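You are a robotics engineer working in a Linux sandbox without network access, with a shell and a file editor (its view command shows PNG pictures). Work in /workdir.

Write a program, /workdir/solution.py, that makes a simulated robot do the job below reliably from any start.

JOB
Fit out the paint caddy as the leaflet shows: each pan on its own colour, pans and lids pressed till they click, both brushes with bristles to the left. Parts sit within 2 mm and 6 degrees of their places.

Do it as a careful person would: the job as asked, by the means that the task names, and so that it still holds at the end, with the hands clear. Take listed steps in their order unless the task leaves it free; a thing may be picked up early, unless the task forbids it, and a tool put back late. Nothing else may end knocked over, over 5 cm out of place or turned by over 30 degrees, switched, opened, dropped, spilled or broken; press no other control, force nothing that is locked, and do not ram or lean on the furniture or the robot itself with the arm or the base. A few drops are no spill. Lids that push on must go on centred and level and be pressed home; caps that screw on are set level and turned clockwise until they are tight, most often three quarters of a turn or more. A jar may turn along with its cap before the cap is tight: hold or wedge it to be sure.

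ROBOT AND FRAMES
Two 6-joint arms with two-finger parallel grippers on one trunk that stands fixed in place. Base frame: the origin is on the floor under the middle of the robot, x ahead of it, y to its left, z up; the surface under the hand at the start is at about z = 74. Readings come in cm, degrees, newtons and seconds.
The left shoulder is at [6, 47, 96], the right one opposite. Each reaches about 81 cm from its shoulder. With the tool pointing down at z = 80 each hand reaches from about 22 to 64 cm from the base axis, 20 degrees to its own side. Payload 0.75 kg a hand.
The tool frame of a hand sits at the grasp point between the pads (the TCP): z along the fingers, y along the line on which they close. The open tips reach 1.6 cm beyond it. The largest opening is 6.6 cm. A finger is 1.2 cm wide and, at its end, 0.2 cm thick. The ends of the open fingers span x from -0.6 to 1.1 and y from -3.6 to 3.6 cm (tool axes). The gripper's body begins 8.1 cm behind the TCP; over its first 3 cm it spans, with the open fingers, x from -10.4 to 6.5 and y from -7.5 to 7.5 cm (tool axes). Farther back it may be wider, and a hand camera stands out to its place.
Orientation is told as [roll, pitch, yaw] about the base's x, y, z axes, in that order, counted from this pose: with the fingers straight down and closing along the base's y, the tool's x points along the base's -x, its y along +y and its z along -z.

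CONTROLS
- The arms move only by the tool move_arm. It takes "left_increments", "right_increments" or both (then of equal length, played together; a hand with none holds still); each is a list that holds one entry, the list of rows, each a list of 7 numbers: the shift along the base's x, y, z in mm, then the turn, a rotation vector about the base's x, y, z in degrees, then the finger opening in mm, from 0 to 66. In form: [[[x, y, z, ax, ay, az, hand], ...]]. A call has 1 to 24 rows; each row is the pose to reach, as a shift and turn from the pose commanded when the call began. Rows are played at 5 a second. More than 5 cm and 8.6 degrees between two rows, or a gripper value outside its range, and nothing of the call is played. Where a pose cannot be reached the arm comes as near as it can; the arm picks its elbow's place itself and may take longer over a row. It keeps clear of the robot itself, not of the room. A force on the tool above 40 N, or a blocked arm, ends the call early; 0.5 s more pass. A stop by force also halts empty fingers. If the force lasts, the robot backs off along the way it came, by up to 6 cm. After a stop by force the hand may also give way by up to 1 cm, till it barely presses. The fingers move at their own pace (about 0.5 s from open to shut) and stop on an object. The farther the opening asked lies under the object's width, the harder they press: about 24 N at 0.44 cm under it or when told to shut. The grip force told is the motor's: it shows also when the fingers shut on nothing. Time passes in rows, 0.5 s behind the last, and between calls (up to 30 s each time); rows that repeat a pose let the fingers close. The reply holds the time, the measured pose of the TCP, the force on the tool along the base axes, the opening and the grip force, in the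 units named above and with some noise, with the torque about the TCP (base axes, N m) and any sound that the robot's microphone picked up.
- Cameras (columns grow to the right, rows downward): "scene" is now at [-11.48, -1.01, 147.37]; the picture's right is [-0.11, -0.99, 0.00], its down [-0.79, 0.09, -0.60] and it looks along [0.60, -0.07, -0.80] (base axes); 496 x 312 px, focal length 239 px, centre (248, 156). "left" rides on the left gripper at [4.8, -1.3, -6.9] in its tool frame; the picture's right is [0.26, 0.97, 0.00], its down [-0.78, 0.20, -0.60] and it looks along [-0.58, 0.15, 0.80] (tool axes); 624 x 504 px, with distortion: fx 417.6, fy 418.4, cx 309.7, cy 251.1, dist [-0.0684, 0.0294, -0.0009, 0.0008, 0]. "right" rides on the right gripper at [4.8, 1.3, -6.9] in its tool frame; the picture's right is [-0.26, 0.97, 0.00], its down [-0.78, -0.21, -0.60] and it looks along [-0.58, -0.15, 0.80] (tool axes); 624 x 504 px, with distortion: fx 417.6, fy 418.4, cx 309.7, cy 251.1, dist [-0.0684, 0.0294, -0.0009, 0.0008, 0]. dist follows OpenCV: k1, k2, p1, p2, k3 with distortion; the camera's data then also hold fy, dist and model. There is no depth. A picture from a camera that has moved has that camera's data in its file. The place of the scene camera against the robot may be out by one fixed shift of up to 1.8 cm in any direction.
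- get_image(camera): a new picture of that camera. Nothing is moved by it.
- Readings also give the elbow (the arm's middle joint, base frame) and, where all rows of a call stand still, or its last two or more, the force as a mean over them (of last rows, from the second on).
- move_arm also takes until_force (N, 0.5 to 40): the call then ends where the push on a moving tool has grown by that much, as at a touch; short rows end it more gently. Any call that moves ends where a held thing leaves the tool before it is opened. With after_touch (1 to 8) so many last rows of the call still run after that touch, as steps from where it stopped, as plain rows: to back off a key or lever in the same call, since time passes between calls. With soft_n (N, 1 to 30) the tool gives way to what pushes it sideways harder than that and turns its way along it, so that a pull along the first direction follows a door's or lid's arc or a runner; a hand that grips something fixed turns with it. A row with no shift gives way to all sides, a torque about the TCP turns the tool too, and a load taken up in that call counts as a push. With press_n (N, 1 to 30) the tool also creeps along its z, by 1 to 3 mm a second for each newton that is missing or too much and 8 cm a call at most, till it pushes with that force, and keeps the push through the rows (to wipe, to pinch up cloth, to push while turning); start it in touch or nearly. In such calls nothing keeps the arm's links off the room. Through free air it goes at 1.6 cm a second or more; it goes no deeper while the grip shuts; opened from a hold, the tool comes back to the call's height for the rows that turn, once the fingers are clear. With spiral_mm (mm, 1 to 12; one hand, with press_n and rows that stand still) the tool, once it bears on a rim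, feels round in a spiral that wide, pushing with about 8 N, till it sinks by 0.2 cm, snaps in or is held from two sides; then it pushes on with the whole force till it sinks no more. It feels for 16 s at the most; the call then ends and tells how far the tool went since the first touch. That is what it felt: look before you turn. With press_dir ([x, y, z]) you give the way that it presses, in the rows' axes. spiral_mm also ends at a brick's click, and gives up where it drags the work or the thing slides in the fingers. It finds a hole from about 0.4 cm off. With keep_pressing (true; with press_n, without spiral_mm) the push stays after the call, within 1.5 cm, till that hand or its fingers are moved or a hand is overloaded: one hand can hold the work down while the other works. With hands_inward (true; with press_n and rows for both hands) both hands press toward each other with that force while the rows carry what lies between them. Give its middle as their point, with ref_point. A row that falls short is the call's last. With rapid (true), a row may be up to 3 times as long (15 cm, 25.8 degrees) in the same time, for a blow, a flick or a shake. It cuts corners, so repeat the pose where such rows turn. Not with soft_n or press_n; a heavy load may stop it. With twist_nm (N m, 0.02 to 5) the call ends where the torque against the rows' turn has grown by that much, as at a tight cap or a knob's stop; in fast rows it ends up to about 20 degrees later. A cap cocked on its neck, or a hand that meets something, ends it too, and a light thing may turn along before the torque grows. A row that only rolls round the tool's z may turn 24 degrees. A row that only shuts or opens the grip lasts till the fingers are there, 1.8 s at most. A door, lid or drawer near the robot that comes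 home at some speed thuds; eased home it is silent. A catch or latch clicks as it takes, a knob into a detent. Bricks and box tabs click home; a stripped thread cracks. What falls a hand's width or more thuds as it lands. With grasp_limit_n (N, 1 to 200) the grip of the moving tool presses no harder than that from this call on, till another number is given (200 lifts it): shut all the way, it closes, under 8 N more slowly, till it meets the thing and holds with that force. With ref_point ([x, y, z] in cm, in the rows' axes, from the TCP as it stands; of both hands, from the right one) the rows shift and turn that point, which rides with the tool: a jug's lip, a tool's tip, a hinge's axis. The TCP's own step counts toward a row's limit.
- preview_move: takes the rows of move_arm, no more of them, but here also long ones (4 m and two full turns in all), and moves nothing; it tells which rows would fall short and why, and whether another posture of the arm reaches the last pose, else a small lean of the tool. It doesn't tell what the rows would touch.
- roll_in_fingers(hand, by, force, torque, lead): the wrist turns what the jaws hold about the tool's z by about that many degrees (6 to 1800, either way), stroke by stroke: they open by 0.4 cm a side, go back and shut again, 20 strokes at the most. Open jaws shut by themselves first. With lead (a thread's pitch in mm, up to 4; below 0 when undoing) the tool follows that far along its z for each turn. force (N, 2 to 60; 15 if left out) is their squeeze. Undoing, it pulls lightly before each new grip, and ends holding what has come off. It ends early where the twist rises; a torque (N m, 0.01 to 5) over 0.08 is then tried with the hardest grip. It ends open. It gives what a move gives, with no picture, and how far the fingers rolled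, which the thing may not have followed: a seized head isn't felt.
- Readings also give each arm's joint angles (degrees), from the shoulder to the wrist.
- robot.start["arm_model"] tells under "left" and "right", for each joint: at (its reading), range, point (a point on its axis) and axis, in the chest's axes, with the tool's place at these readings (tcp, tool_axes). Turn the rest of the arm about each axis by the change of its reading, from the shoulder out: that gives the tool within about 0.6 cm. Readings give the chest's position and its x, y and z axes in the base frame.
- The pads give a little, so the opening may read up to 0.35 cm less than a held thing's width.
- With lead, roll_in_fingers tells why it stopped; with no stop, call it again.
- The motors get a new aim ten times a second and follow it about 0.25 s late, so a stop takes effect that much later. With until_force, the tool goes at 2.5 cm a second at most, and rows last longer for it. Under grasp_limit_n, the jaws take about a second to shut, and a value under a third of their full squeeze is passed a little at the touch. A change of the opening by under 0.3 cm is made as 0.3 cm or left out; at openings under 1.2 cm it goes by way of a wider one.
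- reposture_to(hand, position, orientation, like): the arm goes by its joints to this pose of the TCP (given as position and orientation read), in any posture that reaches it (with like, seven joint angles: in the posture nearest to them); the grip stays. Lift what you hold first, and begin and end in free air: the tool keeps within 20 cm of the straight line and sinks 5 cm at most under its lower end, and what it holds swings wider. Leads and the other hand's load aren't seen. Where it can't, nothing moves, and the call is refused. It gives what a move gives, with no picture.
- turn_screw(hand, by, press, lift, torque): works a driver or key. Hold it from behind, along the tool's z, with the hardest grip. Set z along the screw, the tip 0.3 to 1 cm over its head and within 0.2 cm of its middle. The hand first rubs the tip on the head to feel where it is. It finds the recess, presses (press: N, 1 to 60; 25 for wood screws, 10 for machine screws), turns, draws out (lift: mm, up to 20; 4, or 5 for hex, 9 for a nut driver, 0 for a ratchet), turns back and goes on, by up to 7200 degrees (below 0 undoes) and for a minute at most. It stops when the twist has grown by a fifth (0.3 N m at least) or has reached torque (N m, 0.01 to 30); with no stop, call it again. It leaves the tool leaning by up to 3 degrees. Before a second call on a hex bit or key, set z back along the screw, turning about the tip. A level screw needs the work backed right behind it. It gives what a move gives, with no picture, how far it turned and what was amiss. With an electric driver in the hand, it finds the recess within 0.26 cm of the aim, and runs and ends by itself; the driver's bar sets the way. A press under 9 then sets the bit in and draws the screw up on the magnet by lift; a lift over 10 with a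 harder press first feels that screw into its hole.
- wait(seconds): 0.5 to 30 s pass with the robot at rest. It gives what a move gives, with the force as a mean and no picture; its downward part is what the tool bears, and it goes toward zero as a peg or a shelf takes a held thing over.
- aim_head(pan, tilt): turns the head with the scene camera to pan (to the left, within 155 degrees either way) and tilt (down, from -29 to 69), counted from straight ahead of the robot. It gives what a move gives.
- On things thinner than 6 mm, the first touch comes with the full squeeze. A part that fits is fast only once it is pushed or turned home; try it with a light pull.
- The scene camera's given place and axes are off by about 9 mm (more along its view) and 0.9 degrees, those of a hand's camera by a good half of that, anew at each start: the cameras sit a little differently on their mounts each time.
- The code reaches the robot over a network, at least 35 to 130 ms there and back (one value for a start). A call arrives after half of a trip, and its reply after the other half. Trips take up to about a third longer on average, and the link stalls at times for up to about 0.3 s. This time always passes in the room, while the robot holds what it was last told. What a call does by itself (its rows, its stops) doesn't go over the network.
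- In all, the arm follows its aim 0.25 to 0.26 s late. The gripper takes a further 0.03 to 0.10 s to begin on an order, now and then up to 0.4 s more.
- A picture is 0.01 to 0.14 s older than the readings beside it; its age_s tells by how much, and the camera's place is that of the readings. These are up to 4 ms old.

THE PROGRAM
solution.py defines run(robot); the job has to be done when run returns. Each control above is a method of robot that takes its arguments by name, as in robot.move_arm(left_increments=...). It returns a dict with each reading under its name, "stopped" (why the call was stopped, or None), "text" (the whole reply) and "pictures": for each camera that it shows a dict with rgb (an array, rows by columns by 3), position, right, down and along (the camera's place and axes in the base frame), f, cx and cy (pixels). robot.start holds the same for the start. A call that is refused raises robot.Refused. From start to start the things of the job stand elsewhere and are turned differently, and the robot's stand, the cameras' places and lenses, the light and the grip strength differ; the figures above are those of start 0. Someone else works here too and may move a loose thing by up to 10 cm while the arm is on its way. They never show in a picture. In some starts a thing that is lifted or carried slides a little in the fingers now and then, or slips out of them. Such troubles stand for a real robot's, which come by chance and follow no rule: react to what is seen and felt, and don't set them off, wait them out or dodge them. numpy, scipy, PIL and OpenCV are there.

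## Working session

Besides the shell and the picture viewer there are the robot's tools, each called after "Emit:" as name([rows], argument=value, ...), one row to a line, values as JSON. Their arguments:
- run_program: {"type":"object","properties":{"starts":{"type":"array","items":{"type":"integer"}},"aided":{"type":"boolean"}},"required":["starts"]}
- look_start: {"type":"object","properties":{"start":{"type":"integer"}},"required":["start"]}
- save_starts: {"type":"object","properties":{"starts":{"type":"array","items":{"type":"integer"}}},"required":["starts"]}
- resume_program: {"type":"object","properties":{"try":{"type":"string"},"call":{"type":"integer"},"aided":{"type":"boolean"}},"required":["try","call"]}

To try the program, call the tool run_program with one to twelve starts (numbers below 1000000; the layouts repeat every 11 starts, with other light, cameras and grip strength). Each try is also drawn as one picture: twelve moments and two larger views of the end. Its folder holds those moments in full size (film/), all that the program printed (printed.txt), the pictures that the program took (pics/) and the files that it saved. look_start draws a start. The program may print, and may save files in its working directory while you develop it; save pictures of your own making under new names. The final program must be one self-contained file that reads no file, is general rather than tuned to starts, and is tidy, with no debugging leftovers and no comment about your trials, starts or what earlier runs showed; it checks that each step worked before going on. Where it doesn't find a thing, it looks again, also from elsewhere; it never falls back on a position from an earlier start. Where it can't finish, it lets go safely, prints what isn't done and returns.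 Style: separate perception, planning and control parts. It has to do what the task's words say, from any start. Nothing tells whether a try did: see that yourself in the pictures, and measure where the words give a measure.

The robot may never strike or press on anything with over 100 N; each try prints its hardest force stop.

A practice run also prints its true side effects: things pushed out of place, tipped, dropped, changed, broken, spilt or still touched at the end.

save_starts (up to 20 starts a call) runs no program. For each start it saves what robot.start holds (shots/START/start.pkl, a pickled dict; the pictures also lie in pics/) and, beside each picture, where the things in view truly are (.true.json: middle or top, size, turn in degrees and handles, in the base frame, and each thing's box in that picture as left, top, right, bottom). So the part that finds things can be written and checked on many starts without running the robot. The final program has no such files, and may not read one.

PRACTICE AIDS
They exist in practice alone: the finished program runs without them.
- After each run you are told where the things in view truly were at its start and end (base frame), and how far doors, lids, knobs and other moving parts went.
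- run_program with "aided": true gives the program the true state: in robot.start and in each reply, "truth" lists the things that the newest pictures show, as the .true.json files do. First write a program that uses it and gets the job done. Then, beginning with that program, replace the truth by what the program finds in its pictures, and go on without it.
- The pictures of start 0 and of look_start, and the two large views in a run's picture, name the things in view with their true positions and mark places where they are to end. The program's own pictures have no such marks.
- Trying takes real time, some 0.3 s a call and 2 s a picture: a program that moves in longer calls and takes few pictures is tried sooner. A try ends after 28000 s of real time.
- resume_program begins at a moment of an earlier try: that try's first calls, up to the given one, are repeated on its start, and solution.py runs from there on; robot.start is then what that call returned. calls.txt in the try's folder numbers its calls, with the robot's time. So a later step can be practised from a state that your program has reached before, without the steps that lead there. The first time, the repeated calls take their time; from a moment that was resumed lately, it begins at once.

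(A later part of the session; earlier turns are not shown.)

```bash
cd /workdir && for s in 37 39; do grep -v "stops so far.*'\]$" runs/024_start$s/trace.txt | awk '/done13/,/done19/' | grep -v CHECKP | cut -c1-230; echo; done
```

```text
[411] close_look cup(36.1,-22.4) s1.00 d60 -> cup(36.0,-22.5) s0.92 d18
[414] take cup w3.9 lean 0 skew 0 off [0.01 0.   0.13]
[416] watch caddy (33.94,2.57,75.89,-90.6) s0.80 n220 held [ 0.18 -0.03  3.01] [0.1 0.  0. ] s0.94 rel [-0.44  0.2   1.21  0.5   5.7  -0.38] T[(76.8, 5)]
[422] press 5.0 False F[-3.9, -4.7, 3.5] rel [ 0.1  -0.06 -0.15 -0.2  -0.3   0.06]
[423] watch caddy (33.95,2.59,75.88,-90.6) s0.69 n207 held [ 0.2  -0.02  2.91] [-0.2  0.3  0. ] s0.96 rel [ 0.06 -0.04 -0.53  0.01 -0.05  0.05] T[(75.3, 0)]
[423] enter cup [1. 0.] True sunk 0.53
[427] watch caddy (33.93,2.56,75.83,-90.7) s0.69 n436
[427] find_in cup sits=True [ 0.01 -0.04 -0.09 -0.15  0.59 -0.  ] s0.93 T[([39.4, -4.1, 77.1], [75.3, 78.9], 0, -147.0)] [([33.7, 2.4], -91.0)]
[427] fill cup DONE
[429] close_look cup(62.6,-14.0) s0.61 d54 -> cup(62.5,-13.8) s0.82 d18
[433] take cup w3.9 lean 34 skew 0 off [0.04 0.   0.05]
[438] set_down cup(52.5,-25.5) s1.00 d60
[440] close_look cup(52.5,-25.5) s1.00 d60 -> cup(52.5,-25.4) s0.91 d19
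[443] take cup w3.9 lean 0 skew 0 off [0.05 0.   0.05]
[445] watch caddy (33.94,2.61,75.85,-90.6) s0.81 n151 held [ 0.28 -0.03  2.88] [ 0.  -0.3  0. ] s0.96 rel [-0.17  0.02  1.54 -0.16  5.   -0.09] T[(77.0, 5)]
[449] press 5.0 False F[2.9, 3.7, 8.2] rel [ 0.06 -0.06 -0.08  0.05 -0.06 -0.25]
[450] watch caddy (33.94,2.64,75.89,-90.6) s0.71 n98 held [ 0.31 -0.02  2.79] [-0.1 -0.1  0. ] s0.94 rel [ 0.01 -0.05 -0.54  0.23  0.15 -0.24] T[(75.3, 0)]
[450] enter cup [1. 0.] True sunk 0.54
[454] watch caddy (33.94,2.60,75.88,-90.7) s0.68 n487
[454] find_in cup sits=True [-0.   -0.02 -0.06  0.35  0.48  0.  ] s0.96 T[([39.4, -9.8, 77.1], [75.3, 78.9], 0, 61.0)] [([33.7, 2.4], -91.0)]
[454] fill cup DONE
[456] close_look lid(45.2,-21.4) s0.93 d22 -> lid(45.2,-21.4) s0.78 d18
[460] take lid w4.6 lean 0 skew 0 off [ 0.    0.   -0.02]
[462] watch caddy (33.94,2.58,75.87,-90.7) s0.77 n260 held [ 0.28 -0.01  1.91] [0.  0.9 0. ] s0.88 rel [ 0.26  0.08  1.49  0.23  5.32 -0.03] T[]
[465]    TEXT None ['heard: snap']
[465] press 9.0 True F[0.4, 0.4, 7.2] rel [ 0.11  0.01 -0.11  0.24 -0.07 -0.07]
[465] enter lid [1. 0.] True sunk 0.91
[469] watch caddy (33.94,2.55,75.81,-90.6) s0.65 n453
[469] find_in lid sits=True [ 0.05  0.01 -0.01  0.2  -0.16  0.  ] s0.95 T[] [([33.7, 2.4], -91.0)]
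[469] fill lid DONE
[471] close_look lid(53.0,-15.6) s0.98 d22 -> lid(53.0,-15.5) s0.80 d18
[475] take lid w4.56 lean 0 skew 0 off [0.04 0.   0.  ]
[477] watch caddy (33.95,2.56,75.91,-90.5) s0.75 n265 held [ 0.3  -0.02  1.89] [-0.  -0.6 -0. ] s0.94 rel [0.19 0.33 1.14 0.27 4.92 0.38] T[]
[480]    TEXT None ['heard: snap']
[480] press 9.0 True F[0.8, 2.7, 8.0] rel [ 0.08  0.06 -0.06  0.31  0.05  0.03]
[480] enter lid [1. 0.] True sunk 0.86
[484] watch caddy (33.97,2.62,75.86,-90.7) s0.67 n541
[484] find_in lid sits=True [ 0.    0.01  0.    0.17 -0.13  0.  ] s1.00 T[] [([33.7, 2.4], -91.0)]
[484] fill lid DONE
[486] close_look brush(67.8,-19.5) s0.89 d59 -> brush(67.8,-19.4) s0.71 d17
[489] take brush w1.0 lean 39 skew 0.0 off [-0.01  0.    0.04]
[491] watch caddy (33.92,2.62,75.86,-90.8) s0.84 n143 rel [-0.28  0.29  0.86  0.43  0.3   0.38] T[(77.9, 90)]
[496] press 5.0 False F[1.0, 1.8, 6.7] rel [-0.12 -0.06 -0.13  0.2   0.33  0.1 ]
[497] watch caddy (33.93,2.65,75.89,-90.8) s0.88 n98 rel [-0.14 -0.06 -0.95  0.22  0.3   0.06] T[(76.1, 90)]
[497] enter brush [0. 0.] True sunk 0.95
[501] true_up rel [-0.02 -0.03  0.05 -0.04 -0.01  0.21]
[505] watch caddy (33.95,2.63,75.81,-90.7) s0.70 n313
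[505] find_in brush sits=True [-0.    0.1  -0.    0.    0.   -0.07] s0.77 T[([29.1, 8.1, 76.9], [76.1, 77.7], 90, 179.0)] [([33.7, 2.4], -91.0)]
[505] fill brush DONE
[509] inspect [ 72. -20.] -> ['brush(72.1,-19.7) s0.93 d27']
[509] close_look brush(72.1,-19.8) s0.95 d45 -> brush(72.1,-19.7) s0.93 d27
[516] take brush w1.0 lean 47 skew 0.0 off [0.04 0.   0.18]
[518] watch caddy (33.99,3.62,75.84,-91.0) s0.60 n67 rel [-0.92  0.88  0.17  1.32  0.54  1.16] T[(76.1, 81)]
[524] press 5.0 False F[2.3, 3.9, 4.3] rel [-0.02  0.05 -0.24  0.12  0.15  0.05]
[525] watch caddy (33.92,2.64,75.89,-90.9) s0.68 n57 rel [ 0.97 -0.01 -1.11  0.13  0.3  -0.03] T[(76.1, 90), (76.1, 90)]
[525] enter brush [0. 0.] True sunk 1.11
[526] true_up rel [ 0.02  0.06 -0.1   2.16  2.49 -0.1 ]
[530] watch caddy (33.96,2.63,75.82,-90.6) s0.79 n258
[530] find_in brush sits=True [ 0.03  0.02  0.    0.    0.   -0.53] s0.75 T[([26.1, 8.2, 76.9], [76.1, 77.7], 90, 179.0)] [([33.7, 2.4], -91.0)]
[530] fill brush DONE

[479] close_look cup(56.3,-19.1) s0.73 d59 -> cup(56.3,-19.1) s0.90 d20
[482] take cup w3.9 lean 0 skew 0 off [0.12 0.   0.03]
[484] watch caddy (33.52,2.51,75.82,-85.2) s0.84 n229 held [ 0.39 -0.05  2.84] [ 0.5 -0.1  0. ] s0.94 rel [-0.07 -0.15  1.68 -0.36  5.33  0.04] T[(77.3, 5)]
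[488] press 5.0 False F[7.4, 11.2, 4.9] rel [ 0.08  0.03 -0.28 -0.06 -0.01  0.25]
[489] watch caddy (33.53,2.53,75.83,-85.2) s0.74 n238 held [ 0.39 -0.05  2.58] [0.5 0.1 0. ] s0.99 rel [ 0.06  0.04 -0.53 -0.09  0.19  0.25] T[(75.3, 0)]
[489] enter cup [1. 0.] True sunk 0.53
[493] watch caddy (33.51,2.51,75.81,-85.2) s0.77 n375
[493] find_in cup sits=True [ 0.    0.03 -0.07 -0.32  0.23 -0.  ] s0.94 T[([39.4, -3.1, 77.1], [75.3, 78.9], 0, 101.0)] [([33.2, 2.8], -85.0)]
[493] fill cup DONE
[495] close_look cup(67.1,-39.4) s0.72 d21 -> cup(67.1,-39.5) s0.83 d20
[498] take cup w3.9 lean 15 skew 0 off [-0.04  0.   -0.06]
[503] set_down cup(57.0,-38.9) s1.00 d60
[505] close_look cup(57.0,-38.9) s1.00 d60 -> cup(56.9,-38.9) s0.89 d20
[509] take cup w3.9 lean 0 skew 0 off [ 0.14  0.   -0.01]
[511] watch caddy (33.53,2.56,75.84,-85.1) s0.79 n193 held [ 0.41 -0.05  2.81] [ 0.3  0.1 -0. ] s0.95 rel [-0.12  0.07  1.56 -0.17  5.72 -0.29] T[(77.1, 5)]
[514] press 5.0 False F[1.5, 3.2, 3.3] rel [-0.02  0.09 -0.57  0.11  0.16  0.07]
[515] watch caddy (33.51,2.58,75.83,-85.2) s0.67 n109 held [-0.27 -0.05  2.78] [-0.  -4.8 -0. ] s0.58 rel [ 0.64  0.05 -1.    0.45 -4.52  0.12] T[(75.3, 0)]
[515] enter cup [1. 0.] True sunk 1.00
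[519] watch caddy (33.52,2.57,75.85,-85.2) s0.69 n436
[519] find_in cup sits=True [-0.04  0.03 -0.09 -0.15  0.11 -0.  ] s0.99 T[([40.0, -8.9, 77.1], [75.3, 78.9], 0, -108.0)] [([33.2, 2.8], -85.0)]
[519] fill cup DONE
[521] close_look lid(44.2,-28.6) s1.00 d51 -> lid(44.2,-28.6) s0.78 d19
[524] take lid w4.61 lean 0 skew 0 off [-0.04  0.    0.06]
[526] watch caddy (33.54,2.50,75.77,-85.3) s0.82 n268 held [ 0.18 -0.02  1.94] [-0.2 -0.  -0. ] s0.94 rel [ 0.64  0.01  1.85 -0.25  4.09  0.22] T[]
[530]    TEXT None ['heard: snap']
[530] press 9.0 True F[9.9, 14.3, 3.5] rel [-0.02  0.09 -0.52  0.18 -0.23 -0.27]
[530] enter lid [1. 0.] True sunk 1.32
[534] watch caddy (33.49,2.52,75.75,-85.2) s0.78 n417
[534] find_in lid sits=True [-0.    0.03  0.02  0.26 -0.13  0.  ] s0.87 T[] [([33.2, 2.8], -85.0)]
[534] fill lid DONE
[536] close_look lid(44.7,-20.3) s0.78 d22 -> lid(44.7,-20.3) s0.73 d19
[539] take lid w4.58 lean 0 skew 0 off [0.05 0.   0.01]
[541] watch caddy (33.51,2.56,75.82,-85.2) s0.75 n310 held [ 0.32 -0.02  1.93] [-0.1  0.8  0. ] s0.94 rel [ 0.62 -0.07  1.63 -0.3   5.66 -0.15] T[]
[544]    TEXT None ['heard: snap']
[544] press 9.0 True F[7.6, 9.1, 5.3] rel [-0.06  0.12 -0.43  0.18  0.   -0.03]
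[544] enter lid [1. 0.] True sunk 1.23
[548] watch caddy (33.49,2.60,75.85,-85.2) s0.72 n522
[548] find_in lid sits=True [-0.03  0.02  0.03  0.27  0.    0.  ] s0.98 T[] [([33.2, 2.8], -85.0)]
[548] fill lid DONE
[550] close_look brush(72.3,-27.2) s0.94 d22 -> brush(72.2,-27.1) s0.90 d18
[553] take brush w1.02 lean 35 skew 0.0 off [0.09 0.   0.05]
[555] watch caddy (33.56,2.55,75.82,-85.3) s0.88 n125 rel [ 0.19  0.31  1.22 -0.15 -0.55  0.21] T[(78.4, 91)]
[558] press 5.0 False F[-5.1, -12.0, 5.6] rel [-0.2  -0.   -0.35  0.36  0.54 -0.14]
[559] watch caddy (33.56,2.54,75.79,-85.3) s0.81 n78 rel [-0.19  0.   -1.12  0.24  0.4  -0.12] T[(76.1, 90)]
[559] enter brush [0. 0.] True sunk 1.12
[563] true_up rel [ 0.02 -0.02  0.15  0.14  0.2  -0.11]
[567] watch caddy (33.52,2.52,75.78,-85.3) s0.78 n306
[567] find_in brush sits=True [-0.07 -0.03 -0.    0.   -0.   -0.36] s0.80 T[([28.1, 7.9, 76.9], [76.3, 77.6], 90, -175.0)] [([33.2, 2.8], -85.0)]
[567] fill brush DONE
[571] inspect [ 77. -27.] -> ['brush(76.5,-27.4) s0.94 d30']
[571] close_look brush(76.7,-27.3) s0.91 d21 -> brush(76.5,-27.4) s0.94 d30
[578] take brush w0.99 lean 46 skew 0.0 off [0.03 0.   0.01]
[580] watch caddy (33.62,2.52,75.77,-85.4) s0.81 n42 rel [-0.03  0.7   0.69  1.41  0.5   0.42] T[(77.1, 85)]
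[585] press 5.0 False F[0.6, 0.6, 5.2] rel [ 0.03  0.11 -0.25  0.31  0.05 -0.24]
[586] watch caddy (33.62,2.52,75.77,-85.4) s0.88 n26 rel [ 0.03  0.11 -1.05  0.31  0.05 -0.24] T[(76.3, 90), (76.1, 90)]
[586] enter brush [0. 0.] True sunk 1.05
[586] true_up rel [ 0.03  0.11 -0.25  0.31  0.05 -0.24]
[590] watch caddy (33.55,2.46,75.72,-85.4) s0.73 n229
[590] find_in brush sits=True [ 0.01  0.02  0.   -0.    0.    0.41] s0.77 T[([25.0, 7.7, 76.9], [76.1, 77.7], 90, -174.0)] [([33.2, 2.8], -85.0)]
[590] fill brush DONE
```

View /workdir/runs/024_start37/film.png

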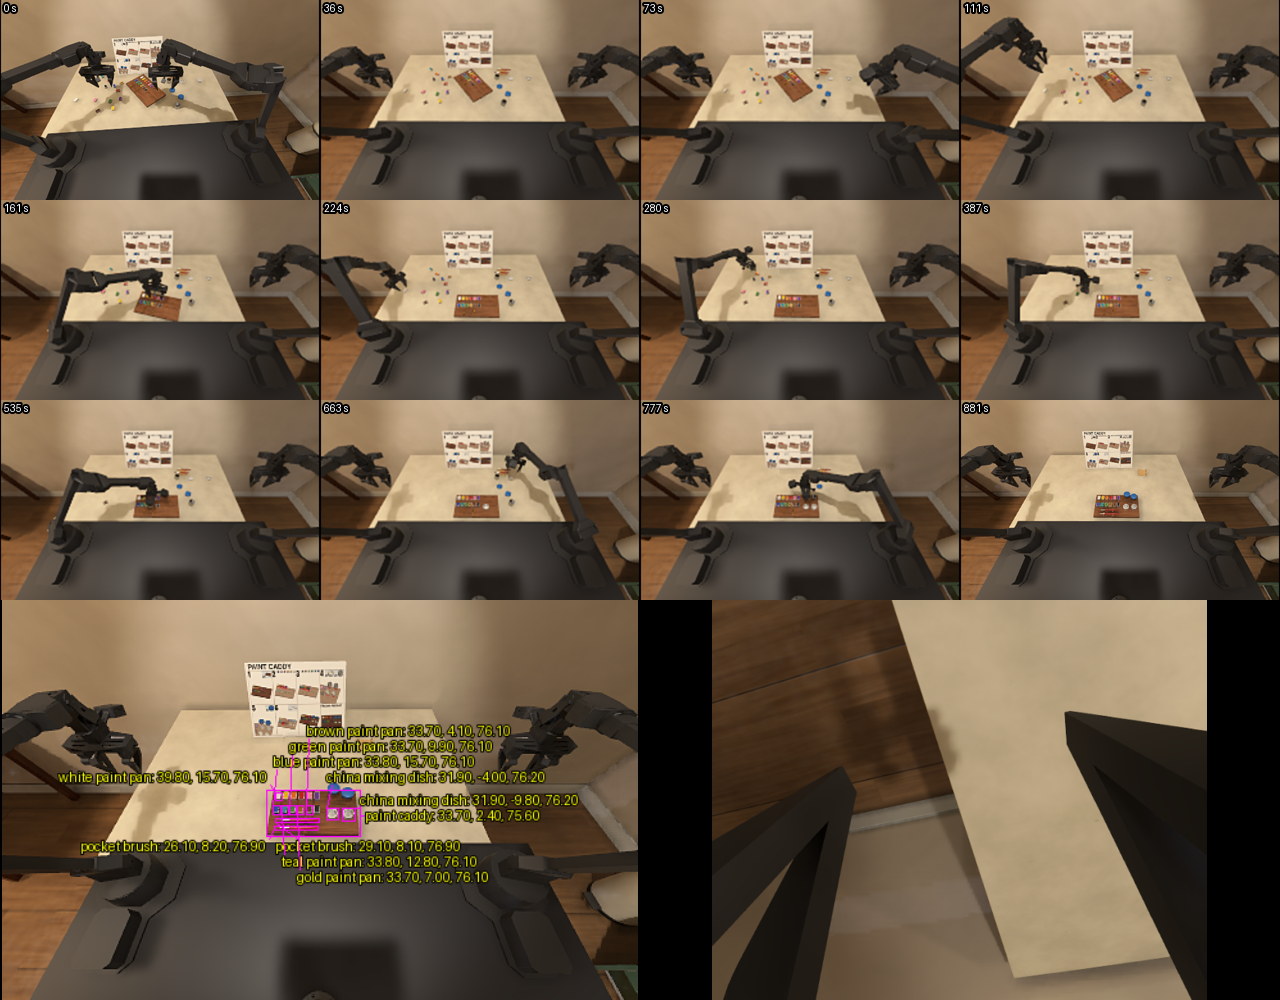

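```bash
cd /workdir && ls && wc -l src/* && cat build.sh && cat src/a_head.py src/b_shapes.py src/c_view.py
```

```text
build.sh
dev
pics
runs
shots
solution.py
src
start0
tmp
   97 src/a_head.py
  310 src/b_shapes.py
  205 src/c_view.py
   89 src/d_caddy.py
  228 src/e_parts.py
  250 src/f_arm.py
  102 src/g_views.py
  270 src/h_plan.py
  240 src/i_hand.py
  255 src/j_job.py
 2046 total
#!/bin/bash
cd /workdir; cat src/[a-z]_*.py > dev/core.py
"""Fits out the paint caddy as its leaflet shows.

Parts of this file: geometry, shapes of the things, perception, arm control, planning, the job.
Lengths are in cm and angles in degrees; poses are 4 x 4 matrices.
"""
import copy
from dataclasses import dataclass, replace

import cv2
import numpy as np
from scipy.optimize import least_squares
from scipy.spatial.transform import Rotation

# ======================================================================================
# Geometry
# ======================================================================================

UP = np.array([0.0, 0.0, 1.0])
TOOL_DOWN = np.diag([-1.0, 1.0, -1.0])


def turn(vector):
    return Rotation.from_rotvec(vector, degrees=True).as_matrix()


def turn_of(matrix):
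    return Rotation.from_matrix(matrix[:3, :3]).as_rotvec(degrees=True)


def pose(position=(0, 0, 0), rotation=None):
    out = np.eye(4)
    out[:3, 3] = position
    if rotation is not None:
        out[:3, :3] = rotation
    return out


def flat_pose(x, y, z, yaw):
    return pose((x, y, z), turn([0, 0, yaw]))


def nudge(six):
    """The pose for a shift followed by a rotation vector."""
    return pose(six[:3], turn(six[3:]))


def inverse(t):
    return pose(-t[:3, :3].T @ t[:3, 3], t[:3, :3].T)


def carry(t, points):
    return np.asarray(points, float) @ t[:3, :3].T + t[:3, 3]


def shifted(t, shift):
    return pose(t[:3, 3] + shift, t[:3, :3])


def gap(start, goal):
    """Shift and rotation vector from one pose to another, in the axes both are given in."""
    return np.r_[goal[:3, 3] - start[:3, 3], turn_of(goal[:3, :3] @ start[:3, :3].T)]


def advanced(t, six):
    return pose(t[:3, 3] + six[:3], turn(six[3:]) @ t[:3, :3])


def hand_pose(position, yaw, lean=(0, 0, 0)):
    """The tool pointing down with its camera behind it as seen along the yaw, then turned by the lean."""
    return pose(position, turn(lean) @ turn([0, 0, yaw]) @ TOOL_DOWN)


def yaw_of(t):
    return np.degrees(np.arctan2(t[1, 0], t[0, 0]))


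def tilt_of(t):
    return np.degrees(np.arccos(np.clip(t[2, 2], -1, 1)))


def wrapped(angle, period=360.0):
    return (angle + period / 2) % period - period / 2


def unit(v):
    return v / (np.linalg.norm(v, axis=-1, keepdims=True) + 1e-12)


def heading(angle):
    angle = np.radians(angle)
    return np.stack([np.cos(angle), np.sin(angle), 0 * angle], -1)


def box_corners(low, high):
    return np.array([(x, y, z) for x in (low[0], high[0]) for y in (low[1], high[1]) for z in (low[2], high[2])])


# ======================================================================================
# Shapes of the things
# ======================================================================================

TABLE_Z = 74.0
BOARD = np.array([15.6, 9.25])          # half sizes; the caddy's frame lies in its top face
BOARD_THICK = 1.8
CADDY_Z = TABLE_Z + BOARD_THICK
RECESS = 0.5                            # depth of slots and wells
SLOT = np.array([1.04, 1.63])
LABEL = np.array([0.81, 1.39])
WELL_RADIUS = 2.04
PAN = np.array([1.0, 1.6])
PAN_HEIGHT = 1.5
PAINT = np.array([0.9, 1.5])
PAN_BAND = (0.53, 1.29)
COLOURS = ["white", "yellow", "orange", "red", "pink", "purple", "blue", "teal", "green", "gold", "brown", "black"]
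SLOTS = {name: np.array([-13.3 + 2.9 * (i % 6), 5.95 if i < 6 else -0.05]) for i, name in enumerate(COLOURS)}
ROUND = {"dish": (1.97, 1.78, 1.69), "cup": (1.99, 3.58, 1.7), "lid": (2.33, 1.1, 0)}   # radius, height, bore
HANDLE = ([-7.2, -3.3, 0.6, 0.65, 2.45], [0.36, 0.55, 0.55, 0.39, 0.39])                # places and radii
FERRULE = (2.45, 5.5)
RACK_Z = TABLE_Z + 2.0                  # the height of a brush's axis on its rack
RACK_RISE = 1.42                        # how much higher that is than on the table
CLIPS = [(-5.5, -4.65), (-5.5, -7.65)]
CLIP_TOP = 1.35
WELLS = {"dish": [(6.4, -1.75), (12.2, -1.75)], "cup": [(6.4, 5.75), (12.2, 5.75)]}
LID_DEPTH = 0.8
LEAFLET = (42.0, 29.7, 30.0)            # width, height, backward lean

# Colours as they show when the table top shows as "table".
PALETTE = dict(
    table=(170, 170, 170), wood=(112, 72, 52), wall=(62, 40, 30), floor=(150, 152, 160), rim=(190, 195, 210),
    white=(195, 200, 220), yellow=(198, 172, 24), orange=(188, 101, 34), red=(152, 32, 37), pink=(188, 111, 158),
    purple=(82, 46, 138), blue=(40, 64, 170), teal=(37, 125, 147), green=(58, 116, 60), gold=(148, 122, 56),
    brown=(86, 55, 46), black=(30, 31, 35), side=(140, 142, 152), shade=(150, 140, 125),
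    dish=(200, 203, 220), cup=(110, 112, 120), lid=(42, 90, 165), brush=(145, 30, 36), steel=(150, 150, 155),
    bristle=(125, 78, 50), dull=(75, 66, 56))
SHADOW = np.array([0.68, 0.63, 0.54])   # what a full shadow leaves of red, green and blue
DARK_LEVEL = 15.0
BLOOM = 0.002                           # how far a pan's bright rim seems to spread, for each cm it is away


@dataclass(frozen=True, eq=False)
class Place:
    """Where a part belongs: its pose in the caddy's frame, how deep it goes in, and the arm that puts it there."""
    kind: str
    pose: np.ndarray
    depth: float
    side: str

    @property
    def buried(self):
        return RECESS + 0.1 if self.pose[2, 3] < 0 else -1.0

    @property
    def clicks(self):
        return self.kind in COLOURS or self.kind == "lid"

    @property
    def box(self):
        return np.sort(carry(self.pose, body_of(self.kind)), axis=0) + [[-0.08], [0.08]]


PLACES = ([Place(colour, flat_pose(*SLOTS[colour], -RECESS, 0), RECESS, "left") for colour in COLOURS]
          + [Place(kind, flat_pose(*well, -RECESS, 180), RECESS, "right") for kind in WELLS for well in WELLS[kind]]
          + [Place("lid", flat_pose(*well, ROUND["cup"][1] - RECESS - LID_DEPTH, 180), LID_DEPTH, "right") for well in WELLS["cup"]]
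          + [Place("brush", flat_pose(*clip, 1.1, 180), 0.8, "right") for clip in CLIPS])


def body_of(kind):
    """The lowest and the highest corner of the box round a part, in its own frame."""
    if kind == "brush":
        return np.array([(-7.5, -0.55, -0.55), (7.5, 0.55, 0.55)])
    half, height = ((ROUND[kind][0],) * 2, ROUND[kind][1]) if kind in ROUND else (PAN, PAN_HEIGHT)
    return np.array([(-half[0], -half[1], 0), (*half, height)])


def hull_of(kind):
    """Points that span a part's body."""
    if kind not in ROUND:
        return box_corners(*body_of(kind))
    ring = ROUND[kind][0] * heading(np.arange(12) * 30.0)
    return np.r_[ring, ring + ROUND[kind][1] * UP]


def tone(colour):
    return np.log(np.asarray(PALETTE[colour] if isinstance(colour, str) else colour, np.float32) + DARK_LEVEL)


@dataclass
class Edges:
    """Points on a thing's edges, with the way along and across each and the step in tone across it (0: any step)."""
    points: np.ndarray
    along: np.ndarray
    across: np.ndarray
    step: np.ndarray

    def where(self, keep):
        return Edges(self.points[keep], self.along[keep], self.across[keep], self.step[keep])

    def moved(self, t):
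        return Edges(carry(t, self.points), self.along @ t[:3, :3].T, self.across @ t[:3, :3].T, self.step)

    def response(self, steps):
        """How strongly steps in tone, a row of them for each point, show its edge; and how strongly they should."""
        size = np.linalg.norm(self.step, axis=1)
        return (np.where(size[:, None] > 0, np.einsum("ijk,ik->ij", steps, unit(self.step)), np.linalg.norm(steps, axis=2)),
                np.where(size > 0, np.minimum(size, 0.9), 0.35))

    def facing(self, eye):
        """How far the eye stands out to the outer side of each level edge, for each cm of its height."""
        sight = eye - self.points
        return (sight * self.across).sum(1) / np.maximum(sight[:, 2], 0.1)


def joined(parts):
    return Edges(*(np.concatenate([getattr(p, name) for p in parts]) for name in ("points", "along", "across", "step")))


def make_edges(points, along, across, inner, outer):
    points = np.asarray(points, float)
    step = 0 if outer is None else tone(outer) - tone(inner)
    return Edges(points, *(np.broadcast_to(np.asarray(v, float), points.shape) for v in (along, across, step)))


def line_edges(start, end, across, inner, outer, spacing):
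    start, end = np.array(start, float), np.array(end, float)
    count = max(2, int(np.linalg.norm(end - start) / spacing) + 1)
    return make_edges(np.linspace(start, end, count), unit(end - start), across, inner, outer)


def rectangle_edges(middle, half, z, inner, outer, spacing=0.3, corner=0.15):
    sides = []
    for out in np.array([(1, 0, 0), (-1, 0, 0), (0, 1, 0), (0, -1, 0)], float):
        centre = np.r_[middle, z] + out * np.r_[half, 0]
        run = np.cross(UP, out) * np.r_[half - corner, 0]
        sides.append(line_edges(centre - run, centre + run, out, inner, outer, spacing))
    return joined(sides)


def circle_edges(middle, radius, z, inner, outer, count=48):
    out = heading(np.arange(count) * 360.0 / count)
    return make_edges(np.r_[middle, z] + radius * out, np.cross(UP, out), out, inner, outer)


def hidden_by_boxes(points, eye, boxes):
    """Which lines of sight from the points to the eye pass through one of the (low, high) boxes."""
    hidden = np.zeros(len(points), bool)
    sight = eye - points + 1e-9
    for low, high in boxes:
        a, b = (np.asarray(low) - points) / sight, (np.asarray(high) - points) / sight
        enter, leave = np.minimum(a, b).max(1), np.maximum(a, b).min(1)
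        hidden |= (enter < leave) & (leave > 0) & (enter < 1)
    return hidden


def grid(middle, half, z, count):
    x, y = np.meshgrid(np.linspace(-half[0], half[0], count[0]), np.linspace(-half[1], half[1], count[1]))
    return np.c_[x.ravel() + middle[0], y.ravel() + middle[1], np.full(x.size, z)]


def pan_edges(colour, eye, ground):
    """The borders of a pan's paint, of its top and of the band round its sides."""
    top = rectangle_edges((0, 0), PAN, PAN_HEIGHT, "rim", ground, 0.2)
    parts = [top.where(top.facing(eye) < 0)]
    if colour == "white":
        brink = rectangle_edges((0, 0), PAN, PAN_HEIGHT, "rim", "side", 0.2)
        foot = rectangle_edges((0, 0), PAN, 0, "side", None if ground is None else "shade", 0.2)
        return joined(parts + [brink.where(brink.facing(eye) >= 0), foot.where(foot.facing(eye) > 0.25)])
    parts = [rectangle_edges((0, 0), PAINT - BLOOM * (np.linalg.norm(eye) - 10), PAN_HEIGHT, colour, "rim", 0.2, 0.2)]
    for z, way in zip(PAN_BAND, (-1, 1)):
        ring = rectangle_edges((0, 0), PAN, z, colour, "rim", 0.25)
        ring = ring.where(ring.facing(eye) > 0.25)
        parts.append(Edges(ring.points, ring.along, ring.across * 0 + way * UP, ring.step))
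    return joined(parts)


def held_white_edges(eye):
    """The edges of the white pan that show between the fingers, where its top lies in shade and its near side is bright."""
    near = np.sign(eye[0])
    crossing = [(1, 0.18, "side", "dull"), (1, PAN_HEIGHT, "side", "rim"), (0.8, PAN_HEIGHT, "side", "rim"), (-1, PAN_HEIGHT, "rim", None)]
    parts = [line_edges((near * x, -1.45, z), (near * x, 1.45, z), (near * np.sign(x), 0, 0), *tones, 0.2) for x, z, *tones in crossing]
    return joined(parts + [line_edges((near, y, 0.3), (near, y, 1.4), (0, y, 0), "rim", "black", 0.07) for y in (-1.62, 1.62)])


def round_edges(kind, eye, ground):
    """The outline of a cup, dish or lid, and the borders of an open rim."""
    radius, height, bore = ROUND[kind]
    ground = None if kind == "cup" else ground
    top = circle_edges((0, 0), radius, height, kind, ground)
    foot = circle_edges((0, 0), radius, 0, kind, ground if kind == "lid" else None)
    parts = [top.where(top.facing(eye) < 0), foot.where(foot.facing(eye) > 0.05)]
    if np.hypot(*eye[:2]) > radius + 0.25 * eye[2]:
        for way in (-1, 1):
            out = heading(np.degrees(np.arctan2(eye[1], eye[0]) + way * np.arccos(radius / np.hypot(*eye[:2]))))
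            parts.append(line_edges(radius * out + 0.2 * UP, radius * out + (height - 0.2) * UP, out,
                                    kind, ground if kind == "lid" else None, 0.4))
    if bore:
        shade = "side" if kind == "dish" else None
        brink, mouth = circle_edges((0, 0), radius, height, kind, shade), circle_edges((0, 0), bore, height, kind, shade)
        parts += [brink.where(brink.facing(eye) > 0.05), Edges(mouth.points, mouth.along, -mouth.across, mouth.step)]
    return joined(parts)


def brush_edges(eye):
    """The outline of a brush's handle and the ends of its ferrule; the bristles point along x."""
    xs = np.r_[np.arange(-7.0, 0.4, 0.25), np.arange(1.0, 2.3, 0.25)]
    radii = np.interp(xs, *HANDLE)
    toward = unit(eye * [0, 1, 1])
    side = np.cross(toward, (1, 0, 0))
    sine = radii / np.linalg.norm(eye[1:])
    parts = [make_edges(np.outer(xs, (1, 0, 0)) + radii[:, None] * (np.outer(sine, toward) + way * side),
                        (1, 0, 0), way * side, "brush", "dull") for way in (-1, 1)]
    angles = np.radians(np.linspace(-50, 50, 7))[:, None]
    out, around = np.cos(angles) * toward + np.sin(angles) * side, np.cos(angles) * side - np.sin(angles) * toward
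    parts += [make_edges((FERRULE[0], 0, 0) + 0.4 * out, around, (1, 0, 0), "brush", "steel"),
              make_edges((FERRULE[1], 0, 0) + 0.4 * out, around, (1, 0, 0), "steel", "bristle")]
    return joined(parts)


def part_shape(kind, ground="table", buried=-1.0, held=False):
    """The function that gives a part's edges, above the height to which it is buried, as seen from an eye.

    A part's frame lies in its underside, a brush's in its middle.
    """
    def shape(eye):
        if kind == "brush":
            return brush_edges(eye)
        if kind == "white" and held:
            edges = held_white_edges(eye)
        else:
            edges = (round_edges if kind in ROUND else pan_edges)(kind, eye, ground)
        return edges.where(edges.points[:, 2] > buried)
    return shape


def landmark_edges(place, eye):
    """The edges of a seated part that tell where the caddy is."""
    if place.kind in ("dish", "lid"):
        edges = round_edges(place.kind, carry(inverse(place.pose), eye), None)
        return [edges.where(edges.points[:, 2] == ROUND[place.kind][1]).moved(place.pose)]
    if place.kind in COLOURS[1:]:
        return [rectangle_edges((0, 0), PAINT, PAN_HEIGHT, place.kind, "rim").moved(place.pose)]
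    return []


def caddy_edges(eye, filled=()):
    """The caddy's edges that show from the eye, with parts in these places."""
    rim = rectangle_edges((0, 0), BOARD, 0, "wood", "table", 0.5, 0.3)
    foot = rectangle_edges((0, 0), BOARD, -BOARD_THICK, "wall", "table", 0.7, 0.3)
    parts = [rim.where(rim.facing(eye) < -0.03), foot.where(foot.facing(eye) > 0.1)]
    for colour, middle in SLOTS.items():
        if any(place.kind == colour for place in filled):
            continue
        floor = [rectangle_edges(middle, SLOT, -RECESS, "floor", "wall")]
        if colour != "white":
            floor.append(rectangle_edges(middle, LABEL, -RECESS, colour, "floor", corner=0.3))
        floor = joined(floor)
        passing = floor.points + (eye - floor.points) * RECESS / (eye[2] + RECESS)
        parts.append(floor.where((np.abs(passing[:, :2] - middle) - SLOT).max(1) < -0.08))
        near = rectangle_edges(middle, SLOT, 0, "floor", "wood")
        far = rectangle_edges(middle, SLOT, 0, "wall", "wood")
        over_label = rectangle_edges(middle, SLOT, 0, colour, "wood", corner=0.6)
        slant = near.facing(eye) * RECESS
        parts += [near.where((slant > 0.01) & (slant < 0.14)), far.where(slant < -0.15)]
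        if colour not in ("brown", "orange"):
            parts.append(over_label.where(over_label.facing(eye) * RECESS > 0.3))
    for middle in WELLS["dish"] + WELLS["cup"]:
        lip = circle_edges(middle, WELL_RADIUS, 0, "wall", "wood")
        bottom = circle_edges(middle, WELL_RADIUS, -RECESS, "wood", "wall")
        parts += [lip.where(lip.facing(eye) < -0.25), bottom.where(bottom.facing(eye) < -0.25)]
    owned = [(None, joined(parts))] + [(place, edges) for place in filled for edges in landmark_edges(place, eye)]
    return joined([edges.where(~hidden_by_boxes(edges.points, eye, [place.box for place in filled if place is not owner]))
                   for owner, edges in owned])


def caddy_patches(filled=()):
    """Points inside the caddy's coloured areas and round it, and their tones."""
    seated = [place.kind for place in filled]
    patches = [(grid(SLOTS[c], LABEL * 0.6, PAN_HEIGHT - RECESS if c in seated else -RECESS, (3, 4)), c) for c in COLOURS]
    patches += [(grid((-6, y), (8.5, 0), 0, (20, 1)), "wood") for y in (2.95, -3.0)]
    patches += [(grid((9.3, 0), (5.5, 8), 0, (6, 8)), "wood"),
                (rectangle_edges((0, 0), BOARD - 0.5, 0, "wood", "wood", 1.0).points, "wood"),
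                (rectangle_edges((0, 0), BOARD + 1.0, -BOARD_THICK / 2, "wood", "wood", 1.0).points, "table")]
    return coloured(patches)


def coloured(patches):
    return (np.concatenate([points for points, _ in patches]),
            np.concatenate([np.tile(tone(colour), (len(points), 1)) for points, colour in patches]))


def finger_hulls(opening):
    """Convex bodies, in the tool's frame, that hold the fingers."""
    blade = [(x, y, 1.6) for x in (-0.1, 0.9) for y in (0, 0.2)] + \
            [(x, y, -4.6) for x in (-1.35, 2.45) for y in (0, 1.75)]
    root = box_corners((-1.35, 0.05, -6.0), (2.75, 2.0, -4.6))
    return [(np.array(body) + (0, opening / 2, 0)) * (1, side, 1) for side in (-1, 1) for body in (blade, root)]


def hand_points(opening):
    """Points all over the fingers and the front of the gripper's body, in the tool's frame."""
    points = [grid((-1.95, 0), (8.45, 7.5), z, (9, 8)) for z in (-8.1, -11.1)] + [grid((4.8, 0), (1.7, 3.0), -6.0, (2, 4))]
    for z in (1.6, 1.0, 0.3, -0.5, -1.5, -2.5, -3.5, -4.6, -6.0):
        back, front, thick = (np.interp(z, (-4.6, 1.6), ends) for ends in ((-1.35, -0.15), (2.45, 0.9), (1.75, 0.2)))
        points += [grid(((back + front) / 2, side * (opening + thick) / 2), ((front - back) / 2, thick / 2), z, (3, 2))
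                   for side in (-1, 1)]
    return np.concatenate(points)


# ======================================================================================
# Perception: pictures, and fitting a shape to one
# ======================================================================================

def table_colour(rgb):
    """The colour of the lit table top in a picture that shows much of it."""
    pixels = cv2.resize(rgb, None, fx=0.25, fy=0.25, interpolation=cv2.INTER_AREA).reshape(-1, 3).astype(float)
    red, green, blue = pixels.T + 1
    pale = pixels[(red / green < 1.4) & (green / blue < 1.55) & (green / blue > 1.0) & (green > 60)]
    pale = pale if len(pale) >= 200 else pixels
    low, high = np.percentile(pale[:, 1], [45, 85])
    return np.median(pale[(pale[:, 1] >= low) & (pale[:, 1] <= high)], axis=0)


def chroma(tones):
    return tones - tones.mean(-1, keepdims=True)


def camera_pose(picture):
    axes = np.array([picture["right"], picture["down"], picture["along"]], float).T
    return pose(picture["position"], Rotation.from_matrix(axes).as_matrix())


class View:
    """One picture, with its colours evened out by the table's, and the camera's lens and pose."""

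    def __init__(self, picture, white):
        self.rgb = picture["rgb"].astype(np.float32) * (np.float32(PALETTE["table"]) / np.float32(white))
        self.smooth = cv2.GaussianBlur(self.rgb, (0, 0), 0.8)
        self.pose = camera_pose(picture)
        self.focal = np.array([picture["f"], picture.get("fy", picture["f"])], float)
        self.centre = np.array([picture["cx"], picture["cy"]], float) - 0.5
        self.dist = np.array(picture.get("dist", np.zeros(5)), float)
        self.clear = np.zeros(self.rgb.shape[:2], np.uint8)
        self.clear[3:-3, 3:-3] = 1

    @property
    def eye(self):
        return self.pose[:3, 3]

    def seen_from(self, camera):
        other = copy.copy(self)
        other.pose = camera
        return other

    def unmasked(self):
        other = copy.copy(self)
        other.clear = np.pad(np.ones_like(self.clear[6:, 6:]), 3)
        return other

    def project(self, points):
        local = (np.asarray(points, float) - self.eye) @ self.pose[:3, :3]
        depth = np.maximum(local[..., 2], 0.05)
        x, y = local[..., 0] / depth, local[..., 1] / depth
        r2 = np.minimum(x * x + y * y, 1.5)
        k1, k2, p1, p2, k3 = self.dist
        gain = 1 + r2 * (k1 + r2 * (k2 + r2 * k3))
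        x0, y0 = np.clip(x, -1.2, 1.2), np.clip(y, -1.2, 1.2)
        bent = np.stack([x * gain + 2 * p1 * x0 * y0 + p2 * (r2 + 2 * x0 * x0),
                         y * gain + p1 * (r2 + 2 * y0 * y0) + 2 * p2 * x0 * y0], -1)
        return bent * self.focal + self.centre

    def rays(self, pixels):
        lens = np.array([[self.focal[0], 0, self.centre[0]], [0, self.focal[1], self.centre[1]], [0, 0, 1]])
        flat = cv2.undistortPoints(np.asarray(pixels, float).reshape(-1, 1, 2), lens, self.dist).reshape(-1, 2)
        return unit(np.c_[flat, np.ones(len(flat))] @ self.pose[:3, :3].T)

    def on_level(self, pixels, z):
        rays = self.rays(pixels)
        return self.eye + rays * ((z - self.eye[2]) / np.minimum(rays[:, 2], -1e-3))[:, None]

    def blank(self, corners, margin=7):
        """Leaves out the part of the picture that a convex body covers."""
        corners = np.asarray(corners, float)
        share = np.linspace(0, 1, 6)[:, None, None, None]
        points = (corners[None, :, None] * share + corners[None, None] * (1 - share)).reshape(-1, 3)
        points = points[(points - self.eye) @ self.pose[:3, 2] > 0.4]
        if len(points) > 2:
            hull = cv2.convexHull(self.project(points).round().astype(np.int32))
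            cv2.fillConvexPoly(self.clear, hull, 0)
            cv2.polylines(self.clear, [hull], True, 0, 2 * margin + 1)

    def sample(self, image, pixels, how=cv2.INTER_LINEAR):
        pixels = np.asarray(pixels, np.float32)
        table = pixels.reshape(-1, pixels.shape[-2], 2)
        values = cv2.remap(image, table[..., 0], table[..., 1], how, borderMode=cv2.BORDER_CONSTANT)
        return values.reshape(pixels.shape[:-1] + image.shape[2:])

    def shows(self, pixels):
        return self.sample(self.clear, pixels, cv2.INTER_NEAREST) > 0


@dataclass
class Fit:
    """A thing's pose in one picture, the share that agrees of its edge points that show, their number, and the pose's covariance."""
    pose: np.ndarray
    share: float = 0.0
    count: int = 0
    covariance: np.ndarray = None


def edge_lines(view, edges):
    """Where the edge points fall in the picture, and the way across the edge there."""
    pixels = view.project(edges.points)
    along = unit(view.project(edges.points + 0.01 * edges.along) - pixels)
    normal = np.c_[along[:, 1], -along[:, 0]]
    outward = view.project(edges.points + 0.01 * edges.across) - pixels
    return pixels, normal * np.sign((normal * outward).sum(1) + 1e-12)[:, None]


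def find_edges(view, edges, pixels, normal, reach):
    """Looks across each edge for its step in tone. Gives how far off it lies, and whether there is one."""
    offsets = np.arange(-reach - 2, reach + 2.1, 0.5)
    profile = view.sample(view.smooth, pixels[:, None] + offsets[None, :, None] * normal[:, None]) + DARK_LEVEL
    level = profile.mean(1, keepdims=True)
    level = 0.5 * (level + level.mean(2, keepdims=True))
    steps, offsets = (profile[:, 5:] - profile[:, :-5]) / level, (offsets[5:] + offsets[:-5]) / 2
    rise, size = edges.response(steps)
    inner = rise[:, 1:-1]
    peaks = np.where((inner >= rise[:, :-2]) & (inner >= rise[:, 2:]), inner, 0)
    merit = np.minimum(peaks, 0.7 * size[:, None]) * (1 - 0.45 * (offsets[1:-1] / (reach + 1)) ** 2) + 0.05 * peaks
    row, best = np.arange(len(pixels)), merit.argmax(1) + 1
    before, top, after = rise[row, best - 1], rise[row, best], rise[row, best + 1]
    offset = offsets[best] + 0.25 * np.clip((before - after) / np.minimum(before - 2 * top + after, -1e-6), -1, 1)
    return offset, peaks[row, best - 1] > np.maximum(0.2 * size, 0.04)


def fit_edges(view, shape, start, prior, reaches=(8, 6, 4, 3, 2), anchor=None):
    """Moves a shape, from the start pose on, till its edges lie on the picture's.

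    shape(eye) gives the edges that show from a point in the thing's own frame. The prior tells how far
    (cm along and degrees about the base's axes) the pose may lie from the anchor, or else from the start.
    """
    anchor = start if anchor is None else anchor
    current, weight = start, np.diag(1 / np.asarray(prior, float) ** 2)
    fit = Fit(start)
    for reach in reaches:
        own = shape(carry(inverse(current), view.eye))
        if len(own.points):
            own = own.where(view.shows(view.project(carry(current, own.points))))
        if len(own.points) < 8:
            return Fit(start)
        pixels, normal = edge_lines(view, own.moved(current))
        offset, found = find_edges(view, own, pixels, normal, reach)
        target = pixels + offset[:, None] * normal
        for _ in range(4):
            points = carry(current, own.points)
            pixels = view.project(points)
            miss = ((target - pixels) * normal).sum(1)
            slope = np.stack([((view.project(points + 0.01 * axis) - pixels) * normal).sum(1) * 100 for axis in np.eye(3)], 1)
            jacobian = np.c_[slope, np.cross(points - current[:3, 3], slope) * np.pi / 180]
            trust = found / (1 + (miss / (0.25 * reach)) ** 2) ** 2
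            information = (jacobian.T * trust) @ jacobian + weight
            current = advanced(current, np.linalg.solve(
                information, (jacobian.T * trust) @ miss + weight @ gap(current, anchor)))
        agree = found & (np.abs(miss) < 1.2)
        fit = Fit(current, agree.mean(), len(agree), np.linalg.inv(information))
    return fit


def best_fit(view, shape, starts, prior, reaches, anchor=None, enough=0.92):
    best = Fit(starts[0])
    for start in starts:
        if best.share < enough:
            best = max(best, fit_edges(view, shape, start, prior, reaches, anchor), key=lambda fit: fit.share)
    return best


def likeness(seen, wanted):
    """From 1 where the tones seen suit the one wanted, in light or shade, down to -0.6."""
    darker = (seen - wanted).mean(-1)
    off = np.linalg.norm(chroma(seen - wanted), axis=-1) + 0.4 * np.maximum(np.abs(darker + 0.25) - 0.5, 0)
    return np.clip(1 - off / (0.2 + 0.25 * np.linalg.norm(chroma(wanted))), -0.6, 1)


def match_patches(view, patches, start, span, spins=(0,), scales=(1,), stride=3):
    """The pose, within span pixels of the start, at which a thing's coloured patches suit the picture best."""
    points, wanted = patches
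    small = cv2.resize(view.rgb, None, fx=1 / stride, fy=1 / stride, interpolation=cv2.INTER_AREA)
    clear = cv2.resize(view.clear, small.shape[1::-1], interpolation=cv2.INTER_NEAREST) > 0
    seen = np.log(small + DARK_LEVEL)
    kinds, which = np.unique(wanted, axis=0, return_inverse=True)
    steps = int(np.ceil(span / stride))
    gains = np.zeros((len(kinds), seen.shape[0] + 4 * steps + 2, seen.shape[1] + 4 * steps + 2), np.float32)
    pad = 2 * steps + 1
    for k, kind in enumerate(kinds):
        gains[k, pad:-pad, pad:-pad] = likeness(seen, kind) * clear
    best = (-np.inf, start)
    for spin in spins:
        for scale in scales:
            trial = pose(view.eye + (start[:3, 3] - view.eye) * scale, turn([0, 0, spin]) @ start[:3, :3])
            cells = ((view.project(carry(trial, points)) + 0.5) / stride).astype(int) + pad
            inside = ((cells >= steps) & (cells < np.array(gains.shape[:0:-1]) - steps)).all(1)
            score = np.zeros((2 * steps + 1, 2 * steps + 1), np.float32)
            for (x, y), k in zip(cells[inside], which.ravel()[inside]):
                score += gains[k, y - steps:y + steps + 1, x - steps:x + steps + 1]
            if inside.any() and score.max() > best[0]:
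                shift = (np.array(np.unravel_index(score.argmax(), score.shape))[::-1] - steps) * stride
                middle = view.project(carry(trial, points[inside]).mean(0))
                old, new = view.rays([middle, middle + shift])
                swing = turn(np.degrees(np.cross(old, new)))
                best = (score.max(), pose(view.eye + swing @ (trial[:3, 3] - view.eye), swing @ trial[:3, :3]))
    return best[1], best[0]
```

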